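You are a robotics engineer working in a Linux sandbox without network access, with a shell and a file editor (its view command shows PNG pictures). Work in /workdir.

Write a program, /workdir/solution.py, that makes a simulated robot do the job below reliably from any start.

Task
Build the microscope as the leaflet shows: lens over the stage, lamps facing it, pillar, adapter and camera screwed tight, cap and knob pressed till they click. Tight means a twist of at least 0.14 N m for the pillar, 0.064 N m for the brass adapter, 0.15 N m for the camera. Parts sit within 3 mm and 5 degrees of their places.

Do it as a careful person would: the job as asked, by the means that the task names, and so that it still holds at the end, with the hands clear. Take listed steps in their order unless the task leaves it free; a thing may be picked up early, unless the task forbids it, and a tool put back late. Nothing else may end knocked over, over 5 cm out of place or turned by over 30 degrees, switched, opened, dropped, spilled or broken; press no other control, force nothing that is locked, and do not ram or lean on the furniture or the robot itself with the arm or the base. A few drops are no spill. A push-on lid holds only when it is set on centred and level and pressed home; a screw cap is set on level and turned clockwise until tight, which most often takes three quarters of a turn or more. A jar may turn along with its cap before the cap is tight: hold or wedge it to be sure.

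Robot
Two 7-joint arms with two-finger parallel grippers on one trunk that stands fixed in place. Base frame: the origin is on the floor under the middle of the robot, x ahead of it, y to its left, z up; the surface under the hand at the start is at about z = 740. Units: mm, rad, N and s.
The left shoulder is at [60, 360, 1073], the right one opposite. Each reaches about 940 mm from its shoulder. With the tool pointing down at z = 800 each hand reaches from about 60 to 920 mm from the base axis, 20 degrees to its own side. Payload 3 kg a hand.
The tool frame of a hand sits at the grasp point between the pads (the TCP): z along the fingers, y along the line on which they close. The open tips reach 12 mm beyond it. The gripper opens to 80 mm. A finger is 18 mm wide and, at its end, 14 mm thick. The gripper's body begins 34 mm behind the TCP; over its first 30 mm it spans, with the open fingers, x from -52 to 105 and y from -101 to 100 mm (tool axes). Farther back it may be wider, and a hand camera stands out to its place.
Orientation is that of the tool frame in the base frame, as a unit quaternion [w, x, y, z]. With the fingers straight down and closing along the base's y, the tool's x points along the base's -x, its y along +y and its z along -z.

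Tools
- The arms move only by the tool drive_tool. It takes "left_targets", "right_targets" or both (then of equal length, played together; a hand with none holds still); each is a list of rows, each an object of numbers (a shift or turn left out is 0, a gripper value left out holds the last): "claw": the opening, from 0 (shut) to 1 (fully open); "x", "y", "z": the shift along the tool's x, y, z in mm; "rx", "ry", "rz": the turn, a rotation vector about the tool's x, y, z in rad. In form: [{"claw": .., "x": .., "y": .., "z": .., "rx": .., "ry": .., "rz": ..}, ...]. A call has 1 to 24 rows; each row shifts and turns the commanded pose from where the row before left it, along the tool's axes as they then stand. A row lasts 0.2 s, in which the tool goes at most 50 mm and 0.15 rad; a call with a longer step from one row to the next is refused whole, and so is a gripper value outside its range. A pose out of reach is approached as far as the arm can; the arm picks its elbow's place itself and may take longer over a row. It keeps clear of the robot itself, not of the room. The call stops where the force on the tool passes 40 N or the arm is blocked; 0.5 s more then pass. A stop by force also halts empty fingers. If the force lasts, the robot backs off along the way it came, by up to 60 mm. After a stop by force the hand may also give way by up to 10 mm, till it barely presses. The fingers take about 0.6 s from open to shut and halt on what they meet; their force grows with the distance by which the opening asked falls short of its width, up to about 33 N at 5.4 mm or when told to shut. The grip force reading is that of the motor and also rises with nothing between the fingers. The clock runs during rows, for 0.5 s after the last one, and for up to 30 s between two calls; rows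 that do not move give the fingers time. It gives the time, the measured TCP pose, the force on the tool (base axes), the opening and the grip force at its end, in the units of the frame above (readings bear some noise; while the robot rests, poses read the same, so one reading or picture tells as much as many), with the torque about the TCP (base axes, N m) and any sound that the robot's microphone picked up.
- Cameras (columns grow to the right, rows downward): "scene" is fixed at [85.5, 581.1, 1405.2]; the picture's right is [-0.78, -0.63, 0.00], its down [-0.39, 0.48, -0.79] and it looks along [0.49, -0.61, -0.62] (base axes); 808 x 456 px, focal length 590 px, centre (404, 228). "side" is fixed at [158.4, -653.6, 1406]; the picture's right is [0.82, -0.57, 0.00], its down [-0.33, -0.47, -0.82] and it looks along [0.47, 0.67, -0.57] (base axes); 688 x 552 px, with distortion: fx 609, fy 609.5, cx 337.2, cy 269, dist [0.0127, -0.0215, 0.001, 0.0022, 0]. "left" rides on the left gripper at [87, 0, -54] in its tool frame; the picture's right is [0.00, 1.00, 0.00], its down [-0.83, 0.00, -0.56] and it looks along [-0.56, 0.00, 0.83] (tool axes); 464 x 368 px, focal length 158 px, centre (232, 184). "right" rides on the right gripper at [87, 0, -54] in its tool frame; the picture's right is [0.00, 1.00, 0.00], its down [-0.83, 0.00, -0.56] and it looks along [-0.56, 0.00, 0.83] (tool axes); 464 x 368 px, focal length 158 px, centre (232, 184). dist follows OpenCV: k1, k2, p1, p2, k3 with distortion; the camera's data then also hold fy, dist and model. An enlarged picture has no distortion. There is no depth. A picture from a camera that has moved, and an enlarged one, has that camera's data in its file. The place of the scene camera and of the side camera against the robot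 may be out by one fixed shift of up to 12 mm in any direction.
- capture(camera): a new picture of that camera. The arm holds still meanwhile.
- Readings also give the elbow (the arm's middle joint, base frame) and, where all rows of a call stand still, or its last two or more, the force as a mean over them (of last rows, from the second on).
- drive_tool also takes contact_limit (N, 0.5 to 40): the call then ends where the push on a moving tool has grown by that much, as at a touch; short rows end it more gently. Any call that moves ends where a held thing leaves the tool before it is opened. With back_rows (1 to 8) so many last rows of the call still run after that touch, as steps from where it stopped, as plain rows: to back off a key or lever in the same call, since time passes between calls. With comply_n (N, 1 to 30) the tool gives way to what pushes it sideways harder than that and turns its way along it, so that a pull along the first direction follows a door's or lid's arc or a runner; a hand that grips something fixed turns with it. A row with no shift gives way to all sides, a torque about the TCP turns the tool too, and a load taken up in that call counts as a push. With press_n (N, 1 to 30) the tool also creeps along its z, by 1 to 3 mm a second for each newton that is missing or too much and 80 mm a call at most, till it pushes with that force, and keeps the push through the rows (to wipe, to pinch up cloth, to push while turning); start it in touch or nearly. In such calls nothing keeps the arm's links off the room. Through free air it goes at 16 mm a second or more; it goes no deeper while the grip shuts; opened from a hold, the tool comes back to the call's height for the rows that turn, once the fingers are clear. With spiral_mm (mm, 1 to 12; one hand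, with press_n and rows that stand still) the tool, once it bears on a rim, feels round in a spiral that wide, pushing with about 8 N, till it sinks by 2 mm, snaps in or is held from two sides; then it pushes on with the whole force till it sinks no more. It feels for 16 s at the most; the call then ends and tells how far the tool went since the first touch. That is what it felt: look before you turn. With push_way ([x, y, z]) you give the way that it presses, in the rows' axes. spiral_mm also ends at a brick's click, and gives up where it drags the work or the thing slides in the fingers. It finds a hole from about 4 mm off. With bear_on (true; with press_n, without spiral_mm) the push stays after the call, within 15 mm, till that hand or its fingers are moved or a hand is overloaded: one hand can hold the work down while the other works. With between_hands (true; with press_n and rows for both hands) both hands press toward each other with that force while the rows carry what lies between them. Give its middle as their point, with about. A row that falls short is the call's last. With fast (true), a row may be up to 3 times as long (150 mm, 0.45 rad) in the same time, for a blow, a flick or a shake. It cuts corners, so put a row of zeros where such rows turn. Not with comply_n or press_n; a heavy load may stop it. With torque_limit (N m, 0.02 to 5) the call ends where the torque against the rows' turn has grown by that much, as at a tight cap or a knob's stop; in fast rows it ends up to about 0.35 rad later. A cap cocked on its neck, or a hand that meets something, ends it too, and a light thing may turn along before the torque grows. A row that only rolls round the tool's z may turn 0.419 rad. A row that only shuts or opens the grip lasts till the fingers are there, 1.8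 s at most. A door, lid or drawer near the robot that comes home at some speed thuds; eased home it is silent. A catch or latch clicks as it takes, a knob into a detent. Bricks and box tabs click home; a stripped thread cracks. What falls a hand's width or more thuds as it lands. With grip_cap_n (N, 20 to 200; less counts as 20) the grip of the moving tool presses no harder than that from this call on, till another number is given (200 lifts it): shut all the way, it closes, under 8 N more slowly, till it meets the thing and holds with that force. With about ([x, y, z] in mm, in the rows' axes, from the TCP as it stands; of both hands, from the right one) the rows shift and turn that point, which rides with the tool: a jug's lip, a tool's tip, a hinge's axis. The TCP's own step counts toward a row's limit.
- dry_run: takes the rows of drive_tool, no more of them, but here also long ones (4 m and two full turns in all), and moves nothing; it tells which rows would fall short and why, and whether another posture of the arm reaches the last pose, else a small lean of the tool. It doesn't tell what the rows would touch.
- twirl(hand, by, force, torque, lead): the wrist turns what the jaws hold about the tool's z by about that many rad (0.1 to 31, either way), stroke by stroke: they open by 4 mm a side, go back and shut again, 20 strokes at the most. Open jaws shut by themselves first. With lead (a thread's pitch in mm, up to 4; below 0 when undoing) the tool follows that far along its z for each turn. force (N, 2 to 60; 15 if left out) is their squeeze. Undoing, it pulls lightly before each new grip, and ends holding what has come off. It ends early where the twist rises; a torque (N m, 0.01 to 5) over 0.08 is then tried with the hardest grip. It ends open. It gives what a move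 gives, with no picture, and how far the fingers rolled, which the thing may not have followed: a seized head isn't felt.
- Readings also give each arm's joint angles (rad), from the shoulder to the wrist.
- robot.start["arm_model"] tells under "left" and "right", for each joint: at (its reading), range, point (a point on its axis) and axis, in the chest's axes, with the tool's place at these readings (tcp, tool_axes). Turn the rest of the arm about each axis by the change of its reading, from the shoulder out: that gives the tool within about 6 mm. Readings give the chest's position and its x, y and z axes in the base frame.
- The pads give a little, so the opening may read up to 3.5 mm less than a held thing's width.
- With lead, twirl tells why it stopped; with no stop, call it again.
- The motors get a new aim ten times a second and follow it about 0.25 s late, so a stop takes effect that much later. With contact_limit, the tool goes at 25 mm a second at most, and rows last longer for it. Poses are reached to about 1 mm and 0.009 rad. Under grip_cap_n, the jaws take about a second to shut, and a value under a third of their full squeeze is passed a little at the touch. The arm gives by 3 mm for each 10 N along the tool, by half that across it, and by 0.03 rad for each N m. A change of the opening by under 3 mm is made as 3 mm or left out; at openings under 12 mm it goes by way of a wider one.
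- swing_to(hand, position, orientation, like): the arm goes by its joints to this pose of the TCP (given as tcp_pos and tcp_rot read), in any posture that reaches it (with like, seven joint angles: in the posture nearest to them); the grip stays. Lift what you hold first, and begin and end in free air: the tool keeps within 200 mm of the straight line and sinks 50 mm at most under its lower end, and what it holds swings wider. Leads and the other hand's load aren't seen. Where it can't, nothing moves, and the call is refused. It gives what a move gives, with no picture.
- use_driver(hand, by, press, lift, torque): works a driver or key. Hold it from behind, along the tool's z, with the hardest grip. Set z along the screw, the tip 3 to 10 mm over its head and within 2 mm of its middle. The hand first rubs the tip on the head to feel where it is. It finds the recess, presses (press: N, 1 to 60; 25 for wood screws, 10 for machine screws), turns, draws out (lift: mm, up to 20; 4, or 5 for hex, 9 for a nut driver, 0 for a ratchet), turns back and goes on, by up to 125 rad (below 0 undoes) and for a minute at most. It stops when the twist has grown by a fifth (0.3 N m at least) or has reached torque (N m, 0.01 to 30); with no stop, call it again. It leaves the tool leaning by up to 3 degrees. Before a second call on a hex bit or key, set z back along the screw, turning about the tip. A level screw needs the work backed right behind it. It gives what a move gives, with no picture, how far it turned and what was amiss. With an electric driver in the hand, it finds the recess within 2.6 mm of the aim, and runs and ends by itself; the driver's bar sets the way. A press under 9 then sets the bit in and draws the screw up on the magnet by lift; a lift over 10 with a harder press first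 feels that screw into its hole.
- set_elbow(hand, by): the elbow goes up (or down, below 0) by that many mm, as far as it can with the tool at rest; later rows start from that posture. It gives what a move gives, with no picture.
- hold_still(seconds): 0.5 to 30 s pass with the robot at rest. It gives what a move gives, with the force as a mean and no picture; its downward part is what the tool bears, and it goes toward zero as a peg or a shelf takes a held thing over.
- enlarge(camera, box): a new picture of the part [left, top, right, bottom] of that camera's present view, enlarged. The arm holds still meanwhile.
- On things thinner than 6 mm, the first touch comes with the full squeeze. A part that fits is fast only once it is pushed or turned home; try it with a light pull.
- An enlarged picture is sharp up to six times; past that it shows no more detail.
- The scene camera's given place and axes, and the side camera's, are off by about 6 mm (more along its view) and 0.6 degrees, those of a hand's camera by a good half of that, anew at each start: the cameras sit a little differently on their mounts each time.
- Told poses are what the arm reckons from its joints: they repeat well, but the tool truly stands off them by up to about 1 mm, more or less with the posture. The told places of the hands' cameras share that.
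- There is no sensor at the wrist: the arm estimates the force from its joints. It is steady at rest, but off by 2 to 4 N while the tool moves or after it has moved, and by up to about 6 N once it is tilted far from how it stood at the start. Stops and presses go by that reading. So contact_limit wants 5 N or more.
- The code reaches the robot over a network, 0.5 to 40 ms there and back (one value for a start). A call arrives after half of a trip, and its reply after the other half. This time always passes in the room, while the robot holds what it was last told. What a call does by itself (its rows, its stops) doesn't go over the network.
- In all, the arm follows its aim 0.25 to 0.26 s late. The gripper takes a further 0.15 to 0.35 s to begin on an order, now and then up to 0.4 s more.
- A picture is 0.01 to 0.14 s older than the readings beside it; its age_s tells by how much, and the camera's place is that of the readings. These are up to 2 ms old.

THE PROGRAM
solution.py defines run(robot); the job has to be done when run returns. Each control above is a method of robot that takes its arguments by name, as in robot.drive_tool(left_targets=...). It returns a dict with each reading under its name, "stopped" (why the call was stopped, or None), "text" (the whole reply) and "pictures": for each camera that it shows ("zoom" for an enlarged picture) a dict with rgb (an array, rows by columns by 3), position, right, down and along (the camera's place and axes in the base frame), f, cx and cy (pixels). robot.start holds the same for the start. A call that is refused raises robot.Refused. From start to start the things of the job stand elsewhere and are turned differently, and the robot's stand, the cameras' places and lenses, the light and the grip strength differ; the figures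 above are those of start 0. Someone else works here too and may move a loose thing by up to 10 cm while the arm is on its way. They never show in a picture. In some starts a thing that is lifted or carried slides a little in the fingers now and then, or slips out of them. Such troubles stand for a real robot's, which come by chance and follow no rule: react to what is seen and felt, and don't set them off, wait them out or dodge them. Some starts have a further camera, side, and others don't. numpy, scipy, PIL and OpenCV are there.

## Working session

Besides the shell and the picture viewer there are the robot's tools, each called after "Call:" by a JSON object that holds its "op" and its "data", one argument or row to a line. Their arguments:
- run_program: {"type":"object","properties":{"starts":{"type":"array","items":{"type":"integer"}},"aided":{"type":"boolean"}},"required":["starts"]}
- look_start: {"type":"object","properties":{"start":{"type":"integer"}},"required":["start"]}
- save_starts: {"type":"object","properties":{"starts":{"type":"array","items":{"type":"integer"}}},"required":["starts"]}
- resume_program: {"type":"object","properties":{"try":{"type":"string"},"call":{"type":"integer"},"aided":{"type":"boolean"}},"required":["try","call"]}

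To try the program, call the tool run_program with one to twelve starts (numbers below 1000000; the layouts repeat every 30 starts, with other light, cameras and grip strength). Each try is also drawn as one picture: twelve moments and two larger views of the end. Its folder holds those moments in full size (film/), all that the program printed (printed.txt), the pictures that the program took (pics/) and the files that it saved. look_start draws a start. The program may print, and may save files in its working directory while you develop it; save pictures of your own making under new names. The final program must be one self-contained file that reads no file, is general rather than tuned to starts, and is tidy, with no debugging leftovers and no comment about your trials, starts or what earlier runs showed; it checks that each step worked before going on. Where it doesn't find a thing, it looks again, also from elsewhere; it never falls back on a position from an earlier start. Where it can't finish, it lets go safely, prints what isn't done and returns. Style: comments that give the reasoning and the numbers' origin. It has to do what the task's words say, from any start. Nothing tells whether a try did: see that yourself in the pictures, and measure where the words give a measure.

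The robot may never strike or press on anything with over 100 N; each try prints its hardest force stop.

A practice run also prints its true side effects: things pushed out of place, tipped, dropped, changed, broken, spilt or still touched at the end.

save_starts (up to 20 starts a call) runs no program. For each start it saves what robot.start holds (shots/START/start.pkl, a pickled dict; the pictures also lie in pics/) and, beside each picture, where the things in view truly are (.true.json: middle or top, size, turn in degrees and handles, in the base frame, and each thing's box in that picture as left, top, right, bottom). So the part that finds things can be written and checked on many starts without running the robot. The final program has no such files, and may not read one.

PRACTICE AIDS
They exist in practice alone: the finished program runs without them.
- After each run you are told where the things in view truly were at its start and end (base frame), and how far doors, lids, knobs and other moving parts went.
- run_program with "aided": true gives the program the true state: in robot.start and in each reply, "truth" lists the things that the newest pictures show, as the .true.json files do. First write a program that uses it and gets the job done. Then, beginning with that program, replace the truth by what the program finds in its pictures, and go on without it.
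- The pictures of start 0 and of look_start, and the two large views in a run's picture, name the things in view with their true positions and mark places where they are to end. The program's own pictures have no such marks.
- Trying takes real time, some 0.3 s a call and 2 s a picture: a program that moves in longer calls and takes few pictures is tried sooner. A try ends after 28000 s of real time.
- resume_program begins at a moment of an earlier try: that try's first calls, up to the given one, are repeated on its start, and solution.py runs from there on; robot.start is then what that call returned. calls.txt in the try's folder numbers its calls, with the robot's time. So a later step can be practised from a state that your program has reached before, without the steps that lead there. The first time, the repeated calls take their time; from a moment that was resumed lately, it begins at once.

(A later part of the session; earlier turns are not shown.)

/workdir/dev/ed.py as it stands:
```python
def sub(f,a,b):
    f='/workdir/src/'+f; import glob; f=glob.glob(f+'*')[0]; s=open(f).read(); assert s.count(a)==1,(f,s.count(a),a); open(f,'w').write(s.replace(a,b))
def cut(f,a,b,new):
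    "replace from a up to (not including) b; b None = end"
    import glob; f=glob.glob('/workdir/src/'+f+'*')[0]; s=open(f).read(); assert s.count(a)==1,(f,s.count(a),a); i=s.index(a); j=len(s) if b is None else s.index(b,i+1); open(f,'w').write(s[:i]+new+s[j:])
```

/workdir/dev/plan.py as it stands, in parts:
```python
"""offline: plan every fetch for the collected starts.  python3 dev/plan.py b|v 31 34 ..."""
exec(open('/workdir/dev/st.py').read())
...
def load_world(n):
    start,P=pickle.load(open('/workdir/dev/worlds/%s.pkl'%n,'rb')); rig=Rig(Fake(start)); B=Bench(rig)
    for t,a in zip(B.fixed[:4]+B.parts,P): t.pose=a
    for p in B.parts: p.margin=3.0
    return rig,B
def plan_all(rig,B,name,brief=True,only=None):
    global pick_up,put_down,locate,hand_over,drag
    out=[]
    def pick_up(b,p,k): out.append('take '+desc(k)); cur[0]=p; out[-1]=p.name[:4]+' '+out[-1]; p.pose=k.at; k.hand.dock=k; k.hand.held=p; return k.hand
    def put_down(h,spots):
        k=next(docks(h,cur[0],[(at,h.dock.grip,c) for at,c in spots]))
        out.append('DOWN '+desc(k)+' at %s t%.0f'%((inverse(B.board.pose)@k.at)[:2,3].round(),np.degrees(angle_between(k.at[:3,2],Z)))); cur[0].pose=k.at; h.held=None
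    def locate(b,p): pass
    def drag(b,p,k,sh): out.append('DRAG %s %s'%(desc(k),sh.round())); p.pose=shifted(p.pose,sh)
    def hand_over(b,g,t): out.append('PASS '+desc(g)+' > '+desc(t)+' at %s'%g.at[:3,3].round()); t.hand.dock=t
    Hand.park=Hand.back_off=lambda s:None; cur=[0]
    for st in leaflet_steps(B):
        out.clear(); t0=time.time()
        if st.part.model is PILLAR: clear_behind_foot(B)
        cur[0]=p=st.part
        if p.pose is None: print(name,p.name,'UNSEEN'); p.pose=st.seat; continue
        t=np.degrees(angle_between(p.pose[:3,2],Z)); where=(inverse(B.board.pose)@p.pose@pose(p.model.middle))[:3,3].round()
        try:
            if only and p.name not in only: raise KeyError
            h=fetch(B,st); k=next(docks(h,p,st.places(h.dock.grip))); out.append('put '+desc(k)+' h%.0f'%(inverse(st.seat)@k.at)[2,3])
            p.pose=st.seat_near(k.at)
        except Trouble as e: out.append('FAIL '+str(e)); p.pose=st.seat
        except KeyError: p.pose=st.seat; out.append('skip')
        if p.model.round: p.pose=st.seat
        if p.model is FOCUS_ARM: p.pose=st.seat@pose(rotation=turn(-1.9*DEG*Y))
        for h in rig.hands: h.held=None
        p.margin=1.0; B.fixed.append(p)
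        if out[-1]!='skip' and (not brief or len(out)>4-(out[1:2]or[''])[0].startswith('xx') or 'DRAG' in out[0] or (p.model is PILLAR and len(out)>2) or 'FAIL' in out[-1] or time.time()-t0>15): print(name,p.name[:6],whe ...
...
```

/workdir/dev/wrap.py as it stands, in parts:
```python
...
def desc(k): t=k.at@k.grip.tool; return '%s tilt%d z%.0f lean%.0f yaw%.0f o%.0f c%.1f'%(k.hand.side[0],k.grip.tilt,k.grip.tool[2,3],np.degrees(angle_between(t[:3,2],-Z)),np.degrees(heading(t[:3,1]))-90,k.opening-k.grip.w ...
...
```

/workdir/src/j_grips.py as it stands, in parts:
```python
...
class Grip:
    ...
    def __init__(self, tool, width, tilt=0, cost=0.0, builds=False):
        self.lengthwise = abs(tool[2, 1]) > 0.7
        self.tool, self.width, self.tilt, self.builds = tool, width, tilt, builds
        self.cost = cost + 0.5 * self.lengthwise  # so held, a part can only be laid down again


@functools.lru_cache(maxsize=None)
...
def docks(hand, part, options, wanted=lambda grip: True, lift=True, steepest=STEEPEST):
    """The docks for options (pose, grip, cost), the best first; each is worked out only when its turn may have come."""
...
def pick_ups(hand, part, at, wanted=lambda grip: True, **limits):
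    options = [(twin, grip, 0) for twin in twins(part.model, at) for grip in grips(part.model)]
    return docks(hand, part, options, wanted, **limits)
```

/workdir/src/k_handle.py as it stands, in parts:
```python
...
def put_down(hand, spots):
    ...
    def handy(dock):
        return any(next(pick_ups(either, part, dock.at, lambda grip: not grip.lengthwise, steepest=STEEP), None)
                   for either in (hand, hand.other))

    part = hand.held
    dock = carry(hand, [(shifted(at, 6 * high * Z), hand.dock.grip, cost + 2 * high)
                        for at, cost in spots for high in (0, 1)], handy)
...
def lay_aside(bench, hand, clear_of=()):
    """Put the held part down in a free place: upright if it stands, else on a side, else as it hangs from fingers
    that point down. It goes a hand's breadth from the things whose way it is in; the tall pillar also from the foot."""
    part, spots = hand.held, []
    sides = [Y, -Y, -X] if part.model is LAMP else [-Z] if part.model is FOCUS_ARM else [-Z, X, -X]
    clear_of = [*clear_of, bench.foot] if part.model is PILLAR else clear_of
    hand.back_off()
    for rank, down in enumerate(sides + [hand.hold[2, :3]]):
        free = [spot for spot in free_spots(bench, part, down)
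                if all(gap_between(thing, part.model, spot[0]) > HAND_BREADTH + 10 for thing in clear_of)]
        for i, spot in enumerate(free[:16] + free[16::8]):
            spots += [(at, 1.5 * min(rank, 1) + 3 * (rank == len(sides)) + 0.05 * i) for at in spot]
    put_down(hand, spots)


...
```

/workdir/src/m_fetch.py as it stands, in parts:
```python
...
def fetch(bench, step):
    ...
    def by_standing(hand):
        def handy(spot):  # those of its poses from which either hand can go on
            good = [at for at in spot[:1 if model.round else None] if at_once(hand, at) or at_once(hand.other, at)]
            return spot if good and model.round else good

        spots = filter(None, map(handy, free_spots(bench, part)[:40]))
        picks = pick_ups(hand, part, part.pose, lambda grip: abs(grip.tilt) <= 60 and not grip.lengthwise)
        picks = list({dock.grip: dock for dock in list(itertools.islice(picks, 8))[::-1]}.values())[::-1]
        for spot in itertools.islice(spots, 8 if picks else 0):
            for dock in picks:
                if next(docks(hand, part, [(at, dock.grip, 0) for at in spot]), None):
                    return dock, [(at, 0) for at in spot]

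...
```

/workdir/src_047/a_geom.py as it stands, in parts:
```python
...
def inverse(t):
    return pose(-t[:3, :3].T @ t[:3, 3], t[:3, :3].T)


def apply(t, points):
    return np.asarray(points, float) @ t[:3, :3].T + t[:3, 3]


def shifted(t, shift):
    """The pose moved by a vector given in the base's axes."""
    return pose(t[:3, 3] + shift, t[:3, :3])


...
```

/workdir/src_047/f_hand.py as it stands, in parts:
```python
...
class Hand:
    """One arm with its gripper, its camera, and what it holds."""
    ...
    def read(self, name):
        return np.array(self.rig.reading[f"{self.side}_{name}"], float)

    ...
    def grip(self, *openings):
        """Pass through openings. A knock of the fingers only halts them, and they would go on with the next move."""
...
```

```bash
cd /workdir; python3 - <<'E'
s=open('dev/plan.py').read()
s=s.replace("k.hand.held=p; return k.hand","k.hand.held=p; k.hand.hold=inverse(k.grip.tool); return k.hand")
s=s.replace("""        k=next(docks(h,cur[0],[(at,h.dock.grip,c) for at,c in spots]))
""","""        real_down(h,spots); k=h.dock
""")
s=s.replace("def plan_all(","real_down=put_down; let_go=lambda h:None; Hand.travel=Hand.move=lambda *a,**k:None\ndef plan_all(")
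s=s.replace("""def drag(b,p,k,sh): out.append('DRAG %s %s'%(desc(k),sh.round())); p.pose=shifted(p.pose,sh)""","""def drag(b,p,k,m): out.append('DRAG %s %s'%(desc(k),(apply(m,p.middle)-p.middle).round())); p.pose=m@p.pose""")
open('dev/plan.py','w').write(s)
E
(OMP_NUM_THREADS=1 timeout 560 python3 dev/plan.py b 30 31 32 33 34 37 38 39 41 > /tmp/p1.txt 2>&1 &  OMP_NUM_THREADS=1 timeout 560 python3 dev/plan.py b 44 46 47 52 54 56 57 59 65 > /tmp/p2.txt 2>&1; wait); cat /tmp/p1.txt /tmp/p2.txt | sed 's/ o14//g; s/ take//g' | cut -c1-330
```

```text
30 lamp [170. -14. -10.] t96 4.5s lamp r tilt-60 z30 lean20 yaw-28 c1.4 | DOWN r tilt-60 z30 lean30 yaw60 c0.2 at [  73. -156.] t90 | lamp r tilt90 z23 lean0 yaw-210 c0.0 | PASS r tilt90 z23 lean65 yaw-266 c1.2 > l tilt0 z55 lean35 yaw-165 c1.4 at [587. -30. 866.] | put l tilt0 z55 lean0 yaw-90 c0.0 h0
30 pillar [113. 130.  72.] t0 0.8s lens r tilt0 z68 lean0 yaw4 c0.0 | DOWN r tilt0 z68 lean0 yaw-0 c0.0 at [  43. -148.] t0 | pill l tilt0 z156 lean0 yaw-0 c0.0 | put l tilt0 z156 lean0 yaw-0 c0.0 h0
31 pillar [113. 130.  73.] t0 1.0s lens l tilt75 z64 lean10 yaw-0 c0.0 | DOWN l tilt75 z64 lean15 yaw60 c0.0 at [  97. -234.] t90 | pill l tilt0 z156 lean0 yaw-0 c0.0 | put l tilt0 z156 lean0 yaw-0 c0.0 h0
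33 lamp [-115. -201.   -7.] t90 2.4s lamp r tilt-90 z30 lean1 yaw-20 c0.8 | DOWN r tilt-90 z30 lean0 yaw0 c0.0 at [ -21. -304.] t90 | lamp r tilt90 z23 lean0 yaw-270 c0.0 | PASS r tilt90 z23 lean45 yaw-270 c1.0 > l tilt0 z55 lean45 yaw0 c1.9 at [697.  13. 873.] | put l tilt0 z55 lean0 yaw-90 c0.0 h0
Traceback (most recent call last):
  File "/workdir/dev/plan.py", line 72, in <module>
    if __name__=='__main__' and len(sys.argv)>2: main()
                                                 ~~~~^^
  File "/workdir/dev/plan.py", line 57, in main
    plan_all(*(world(ds[0]) if ds else load_world(n)),n,sys.argv[1]=='b')
    ~~~~~~~~^^^^^^^^^^^^^^^^^^^^^^^^^^^^^^^^^^^^^^^^^^^^^^^^^^^^^^^^^^^^^
  File "/workdir/dev/plan.py", line 38, in plan_all
    if st.part.model is PILLAR: clear_behind_foot(B)
                                ~~~~~~~~~~~~~~~~~^^^
  File "/workdir/src/m_fetch.py", line 67, in clear_behind_foot
    if bench.behind_foot(part.middle) and make_room(bench, part):
                         ^^^^^^^^^^^
  File "/workdir/src/b_solids.py", line 254, in middle
    return apply(self.pose, self.model.middle)
  File "/workdir/src/a_geom.py", line 47, in apply
    return np.asarray(points, float) @ t[:3, :3].T + t[:3, 3]
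                                       ~^^^^^^^^
TypeError: 'NoneType' object is not subscriptable
44 lamp [-108. -230.   -7.] t90 8.3s lamp r tilt90 z30 lean0 yaw11 c0.1 | DOWN r tilt90 z30 lean0 yaw0 c0.0 at [ -37. -244.] t90 | lamp r tilt90 z23 lean0 yaw-90 c0.3 | PASS r tilt90 z23 lean28 yaw-270 c0.5 > l tilt0 z55 lean62 yaw0 c1.8 at [517. -42. 881.] | put l tilt0 z55 lean0 yaw-90 c0.0 h0
44 pillar [114. 129.  72.] t0 1.1s lens r tilt0 z68 lean0 yaw0 c0.0 | DOWN r tilt0 z68 lean0 yaw0 c0.0 at [ 115. -184.] t0 | pill l tilt0 z156 lean0 yaw0 c0.0 | put l tilt0 z156 lean0 yaw0 c0.0 h0
52 pillar [113. 130.  73.] t0 0.9s lens l tilt90 z63 lean6 yaw-9 c0.0 | DOWN l tilt90 z63 lean0 yaw-0 c0.0 at [ -12. -148.] t90 | came l tilt15 z37 lean12 yaw41 c0.0 | DOWN l tilt15 z37 lean15 yaw-0 c0.0 at [   7. -238.] t0 | pill l tilt0 z156 lean0 yaw0 c0.0 | put l tilt0 z156 lean0 yaw-0 c0.0 h0
56 lamp [ -55. -111.   -6.] t90 9.3s lamp r tilt90 z30 lean1 yaw38 c0.0 | DOWN r tilt90 z30 lean0 yaw-0 c0.0 at [ -19. -136.] t90 | lamp r tilt-120 z18 lean30 yaw90 c0.0 | PASS r tilt-120 z18 lean64 yaw-90 c0.1 > l tilt0 z60 lean64 yaw-220 c1.2 at [605.   9. 885.] | put l tilt0 z60 lean0 yaw-90 c0.0 h0
56 knob [-106.  329.  -13.] t91 95.8s knob l tilt-90 z11 lean1 yaw-80 c0.2 | DOWN l tilt-90 z11 lean0 yaw-0 c0.0 at [-38. 284.] t90 | knob l tilt-90 z11 lean0 yaw-0 c0.0 | DOWN l tilt-90 z11 lean0 yaw-0 c0.0 at [-38. 284.] t90 | knob l tilt-90 z11 lean0 yaw-0 c0.0 | DOWN l tilt-90 z11 lean0 yaw-0 c0.0 at [-38. 284.] t90 | knob l
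56 pillar [113. 131.  73.] t0 0.6s lens r tilt0 z68 lean0 yaw-5 c0.0 | DOWN r tilt0 z68 lean0 yaw-0 c0.0 at [  25. -148.] t0 | pill l tilt0 z156 lean0 yaw1 c0.0 | put l tilt0 z156 lean0 yaw-0 c0.0 h0
57 lamp [-148. -145.  -11.] t72 5.8s lamp r tilt-120 z18 lean48 yaw-178 c3.6 | DOWN r tilt-120 z18 lean30 yaw30 c0.0 at [ -25. -252.] t90 | lamp r tilt-120 z18 lean30 yaw30 c0.0 | PASS r tilt-120 z18 lean64 yaw-90 c0.1 > l tilt0 z60 lean64 yaw-220 c1.2 at [574. -41. 884.] | put l tilt0 z60 lean0 yaw-90 c0.0 h0
59 pillar [113. 130.  72.] t0 2.8s lens l tilt75 z66 lean19 yaw3 c0.1 | DOWN l tilt75 z66 lean15 yaw60 c0.0 at [  61. -216.] t90 | pill l tilt0 z156 lean0 yaw-1 c0.0 | put l tilt0 z156 lean0 yaw0 c0.0 h0
65 lamp [ 196. -311.  -13.] t72 21.4s lamp r tilt-105 z22 lean33 yaw-218 c0.1 | PASS r tilt-105 z22 lean52 yaw-90 c1.2 > l tilt0 z55 lean52 yaw-90 c0.1 at [490. -43. 882.] | put l tilt0 z55 lean0 yaw-90 c0.0 h0
65 pillar [113. 130.  73.] t0 0.4s lens r tilt0 z68 lean0 yaw-1 c0.0 | DOWN r tilt0 z68 lean0 yaw0 c0.0 at [   7. -256.] t0 | pill l tilt0 z156 lean0 yaw0 c0.0 | put l tilt0 z156 lean0 yaw0 c0.0 h0
```

```bash
cd /workdir; cat dev/load.py; grep -h 'knob' /tmp/p2.txt | tr '|' '\n' | tail -4; grep -h -A14 '===== knob' runs/*_start{26,56,86,116,146,176,206,236}/log.txt 2>/dev/null | grep -v '~\|!' | cut -c1-130 | tail -24; cat > /tmp/t.py <<'E'
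import sys; sys.argv=['x']
exec(open('/workdir/dev/plan.py').read())
rig,B=load_world('56'); bi=inverse(B.board.pose)
for t in B.parts: print(t.name,apply(bi,t.middle).round(), (bi@t.pose)[:3,2].round(2))
plan_all(rig,B,'56',False,only=['knob'])
E
OMP_NUM_THREADS=1 python3 /tmp/t.py | cut -c1-200
```

```text
import glob,sys,time,pickle
for _f in sorted(glob.glob('/workdir/src/*.py')): exec(compile(open(_f).read(),_f,'exec'))
np.set_printoptions(precision=2,suppress=True,linewidth=200)
 DOWN l tilt-90 z11 lean0 yaw-0 o14 c0.0 at [-38. 284.] t90 
 knob take l tilt-90 z11 lean0 yaw-0 o14 c0.0 
 DOWN l tilt-90 z11 lean0 yaw-0 o14 c0.0 at [-38. 284.] t90 
 FAIL there is no way to take the knob
[289 t373] ===== knob cpu60
[297 t383] locate knob [474.7 364.3 752.7] t91 -> 
[297 t383] take knob [474.7 364.3 752.7] t91 l tilt45 z16 lean46 yaw-261 o14 c0.1
[310 t402] put_down l
[328 t429] locate knob [472.9 322.9 757.5] t1 -> 
[328 t429] take knob [472.9 322.9 757.5] t1 l tilt0 z16 lean1 yaw-7 o14 c0.2
[339 t444] insert l knob [472.2 323.  789. ] t1
camera [-147.    8.    4.] [-0.44  0.01  0.9 ]
cap [  88. -217.   -9.] [0.   0.01 1.  ]
adapter [ 182. -258.   -1.] [ 0.27 -0.    0.96]
focus arm [ 61. 303.   1.] [-0.  0.  1.]
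pillar [113. 131.  73.] [0. 0. 1.]
disc [-87. 140.  -2.] [ 0. -0.  1.]
lens [ 127. -117.   21.] [-0. -0.  1.]
sleeve [219. 242.  -6.] [0.99 0.11 0.01]
lamp [-138. -278.   -6.] [-0.96 -0.09 -0.25]
lamp [ -55. -111.   -6.] [ 0.62 -0.79  0.01]
knob [-106.  329.  -13.] [-0.17  0.99 -0.01]
56 knob [-106.  329.  -13.] t91 92.2s knob take l tilt-90 z11 lean1 yaw-80 o14 c0.2 | DOWN l tilt-90 z11 lean0 yaw-0 o14 c0.0 at [-38. 284.] t90 | knob take l tilt-90 z11 lean0 yaw-0 o14 c0.0 | DOWN l
```

```bash
cd /workdir; cat > /tmp/e.py <<'E'
exec(open('/workdir/dev/ed.py').read())
sub('j_','''        self.cost = cost + 0.5 * self.lengthwise  # so held, a part can only be laid down again
''','''        self.cost = cost + 0.5 * self.lengthwise  # so held, a part can only be laid down again
        self.stands = abs(tilt) <= 60 and not self.lengthwise  # so held, it can be stood upright on the board
''')
sub('m_','lambda grip: abs(grip.tilt) <= 60 and not grip.lengthwise)','lambda grip: grip.stands)')
sub('k_','''        return any(next(pick_ups(either, part, dock.at, lambda grip: not grip.lengthwise, steepest=STEEP), None)
                   for either in (hand, hand.other))

    part = hand.held
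''','''        return any(next(pick_ups(either, part, dock.at, lambda grip: grip.stands or passed and not grip.lengthwise,
                                 steepest=STEEP if passed else STEEPEST), None) for either in (hand, hand.other))

    part, passed = hand.held, hand.held.model is LAMP  # a lamp is turned upright by passing it to the other hand
''')
sub('k_','''            spots += [(at, 1.5 * min(rank, 1) + 3 * (rank == len(sides)) + 0.05 * i) for at in spot]
''','''            cost = 1.5 * min(rank, 1) + 3 * (rank == len(sides)) + 0.05 * i
            spots += [(at, cost + hand.rig.random.uniform(0, 0.4)) for at in spot]  # so that a second try differs
''')
E
python3 /tmp/e.py; sed -i 's/^    def locate(b,p): pass/    def locate(b,p):\n        if p.pose is None: p.pose=pose((600,0,2000))/' dev/plan.py
(OMP_NUM_THREADS=1 timeout 560 python3 dev/plan.py b 30 31 32 33 34 37 38 39 41 > /tmp/p1.txt 2>&1 &  OMP_NUM_THREADS=1 timeout 560 python3 dev/plan.py b 56 44 46 47 52 54 57 59 65 > /tmp/p2.txt 2>&1; wait); cat /tmp/p1.txt /tmp/p2.txt | sed 's/ o14//g; s/ take//g; s/ c[0-9.]* / /g' | grep -v '^.. pillar.*t0 | pill' | cut -c1-260; cat dev/mc.py | head -60
```

```text
30 lamp [170. -14. -10.] t96 3.6s lamp r tilt-60 z30 lean20 yaw-28 | DOWN r tilt-60 z30 lean30 yaw60 at [  73. -156.] t90 | lamp r tilt90 z23 lean0 yaw-210 | PASS r tilt90 z23 lean65 yaw-266 > l tilt0 z55 lean35 yaw-165 at [587. -30. 866.] | put l tilt0 z55 le
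31 pillar [113. 130.  73.] t0 0.6s lens l tilt75 z64 lean10 yaw-0 | DOWN l tilt75 z64 lean15 yaw60 at [  97. -234.] t90 | pill l tilt0 z156 lean0 yaw-0 | put l tilt0 z156 lean0 yaw-0 h0
33 cap [ 110. -318.  -13.] t19 38.9s cap r tilt15 z17 lean6 yaw-79 | DOWN r tilt15 z17 lean15 yaw30 at [   7. -256.] t0 | cap l tilt0 z15 lean0 yaw30 | put l tilt0 z15 lean0 yaw0 h0
33 lens [ -77. -137. 1272.] t0 34.1s FAIL there is no way to the lens
34 lamp [ -51. -117.   -7.] t90 10.3s DRAG r tilt0 z31 lean0 yaw-30 [  4. -23.   0.] | lamp r tilt90 z30 lean1 yaw17 | DOWN r tilt90 z30 lean0 yaw60 at [ -23. -140.] t90 | lamp r tilt90 z23 lean0 yaw-30 | PASS r tilt90 z23 lean49 yaw-270 > l tilt0 z55 lean49 y
34 pillar [113. 130.  73.] t0 0.7s lens r tilt90 z63 lean5 yaw3 | DOWN r tilt90 z63 lean0 yaw-60 at [   7. -134.] t90 | pill l tilt0 z156 lean0 yaw0 | put l tilt0 z156 lean0 yaw0 h0
37 lamp [ -45. -148.   -7.] t90 2.5s lamp r tilt60 z30 lean31 yaw21 | DOWN r tilt60 z30 lean30 yaw30 at [ -33. -126.] t90 | lamp r tilt90 z23 lean0 yaw-60 | PASS r tilt90 z23 lean49 yaw-270 > l tilt0 z55 lean49 yaw-159 at [558. -37. 871.] | put l tilt0 z55 lea
37 pillar [114. 129.  73.] t0 1.4s lens r tilt105 z19 lean10 yaw49 | DOWN r tilt105 z19 lean15 yaw60 at [ -11. -180.] t90 | pill l tilt0 z156 lean0 yaw0 | put l tilt0 z156 lean0 yaw0 h0
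38 pillar [113. 130.  73.] t0 0.6s lens l tilt90 z40 lean7 yaw3 | DOWN l tilt90 z40 lean0 yaw30 at [  83. -202.] t90 | pill l tilt0 z156 lean0 yaw-0 | put l tilt0 z156 lean0 yaw-0 h0
56 lamp [ -55. -111.   -6.] t90 8.6s lamp r tilt90 z30 lean1 yaw38 | DOWN r tilt90 z30 lean0 yaw-0 at [  -1. -136.] t90 | lamp l tilt90 z23 lean0 yaw-90 | PASS l tilt90 z23 lean49 yaw-90 > r tilt0 z55 lean49 yaw-201 at [495.  57. 878.] | put r tilt0 z55 lean0 
56 knob [-106.  329.  -13.] t91 11.4s knob l tilt-90 z11 lean1 yaw-80 | DOWN l tilt-90 z11 lean0 yaw-60 at [-43. 277.] t90 | knob r tilt120 z6 lean30 yaw-240 | PASS r tilt120 z6 lean60 yaw90 > l tilt0 z16 lean60 yaw-180 at [511. -72. 890.] | put l tilt0 z16 le
44 lamp [-108. -230.   -7.] t90 7.3s lamp r tilt90 z30 lean0 yaw11 | DOWN r tilt90 z30 lean0 yaw0 at [ -19. -208.] t90 | lamp r tilt90 z23 lean0 yaw-90 | PASS r tilt90 z23 lean28 yaw-270 > l tilt0 z55 lean62 yaw0 at [517. -42. 881.] | put l tilt0 z55 lean0 yaw
57 lamp [-148. -145.  -11.] t72 5.9s lamp r tilt-120 z18 lean48 yaw-178 | DOWN r tilt-120 z18 lean30 yaw-30 at [  37. -264.] t90 | lamp r tilt90 z23 lean0 yaw-210 | PASS r tilt90 z23 lean49 yaw-270 > l tilt0 z55 lean49 yaw-159 at [559. -37. 871.] | put l tilt0
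59 pillar [113. 130.  72.] t0 1.5s lens l tilt75 z66 lean19 yaw3 | DOWN l tilt75 z66 lean15 yaw-210 at [ 147. -202.] t90 | pill l tilt0 z156 lean0 yaw-1 | put l tilt0 z156 lean0 yaw0 h0
65 lamp [ 196. -311.  -13.] t72 24.2s lamp r tilt-105 z22 lean33 yaw-218 | PASS r tilt-105 z22 lean52 yaw-90 > l tilt0 z55 lean52 yaw-90 at [490. -43. 882.] | put l tilt0 z55 lean0 yaw-90 h0
"""offline: drop a part at random and plan its fetch.  python3 dev/mc.py ZONE seed count [part]"""
import sys; _a=sys.argv; sys.argv=['x']
exec(open('/workdir/dev/plan.py').read())
WORLDS=sorted(f[-6:-4] for f in glob.glob('/workdir/dev/worlds/*.pkl'))
def settle(B,p,xy,att):
    m=p.model; pts=(m.shell-m.middle)@att.T+np.r_[xy,0]; gap=B.floor(pts)-pts[:,2]; low=pts[:,2]<pts[:,2].min()+1.5
    if np.ptp(B.floor(pts[low]))>1 or gap.max()-gap[low].max()>0.5 or B.floor(pts).min()<500: return None
    return pose(np.r_[xy,gap.max()]-att@m.middle,att)
def scene(zone,seed,only=None):
    rng=np.random.default_rng(seed); n=rng.choice(WORLDS); rig,B=load_world(n); steps=leaflet_steps(B)
    k=rng.choice([i for i,s in enumerate(steps) if not only or s.part.name in only]); p=steps[k].part
    for s in steps[:k]:
        s.part.pose=s.seat@pose(rotation=turn(-1.9*DEG*Y*(s.part.model is FOCUS_ARM))); s.part.margin=1.0; B.fixed.append(s.part)
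    for q in B.loose(but=[p]):
        if k>=4 and B.behind_foot(q.middle) and q.model is not PILLAR: q.pose=None
    m=p.model; p.margin=1.0
    for _ in range(5000):
        down={PILLAR:[X],LAMP:[Y,-Y,-X],FOCUS_ARM:[-Z,-Z,Z],DISC:[Z,-Z],CAP:[Z,-Z,Z,-Z,X],CAMERA:[Z,-Z,X]}.get(m,[-Z,Z,X,X,X]); down=down[rng.integers(len(down))]
        if m is LENS: down={0:unit(X-0.09*Z),1:-Z}[int(abs(down[2]))]
        yaw=rng.uniform(0,6.3); att=turn(Z*yaw)@shortest_turn(down,-Z)
        x,y={'leaf':(rng.uniform(163,280),rng.uniform(-220,220)),'foot':(rng.uniform(-120,163),rng.uniform(-130,130)),'all':(rng.uniform(-170,260),rng.uniform(-350,380))}[zone]
        at=settle(B,p,apply(B.board.pose,(x,y,0))[:2],att)
        if at is None: continue
        p.pose=at
        if all(t.distance(apply(at,m.shell)+0.7*Z,5).min()-0*t.margin>-t.margin for t in rig.known(but=[p])): return n,rig,B,steps[k]
def trial(zone,seed,only=None,verbose=False):
    global pick_up,put_down,locate,hand_over,drag
    sc=scene(zone,seed,only)
    if not sc: return
    n,rig,B,st=sc; p=st.part; out=[]; cur=[0]
    def pick_up(b,q,k): out.append('take '+q.name[:4]); cur[0]=q; q.pose=k.at; k.hand.dock=k; k.hand.held=q; return k.hand
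    def put_down(h,spots):
        k=next(docks(h,cur[0],[(at,h.dock.grip,c) for at,c in spots]),None)
        if not k: raise Trouble('no spot')
        out.append('DOWN'); cur[0].pose=k.at; h.held=None
    def locate(b,q): pass
    def drag(b,q,k,sh,*tw):
        out.append('DRAG %s%s'%(sh[:2].round(),' %.0f'%(tw[0]/DEG) if tw else '')); q.pose=q.model.changed(q.pose,np.r_[sh,0,0,tw[0] if tw else 0])
    def hand_over(b,g,t): out.append('PASS'); t.hand.dock=t
    Hand.park=Hand.back_off=lambda s:None; t0=time.time()
    where='%s t%.0f ax%.0f leaf%.0f'%(apply(inverse(B.board.pose),p.middle).round(),np.degrees(angle_between(p.pose[:3,2],Z)),np.degrees(wrap(heading(p.pose[:3,2]),math.pi)),-apply(inverse(B.leaflet.pose),p.middle)[0])
    try: fetch(B,st); ok=True
    except Trouble as e: ok=False; out.append(str(e)[:20])
    print('OK  ' if ok else 'FAIL',zone,seed,n,p.name,where,'%.0fs'%(time.time()-t0),'|'.join(out),flush=True)
if len(_a)>3:
    for s in range(int(_a[2]),int(_a[2])+int(_a[3])): trial(_a[1],s,_a[4:])
```

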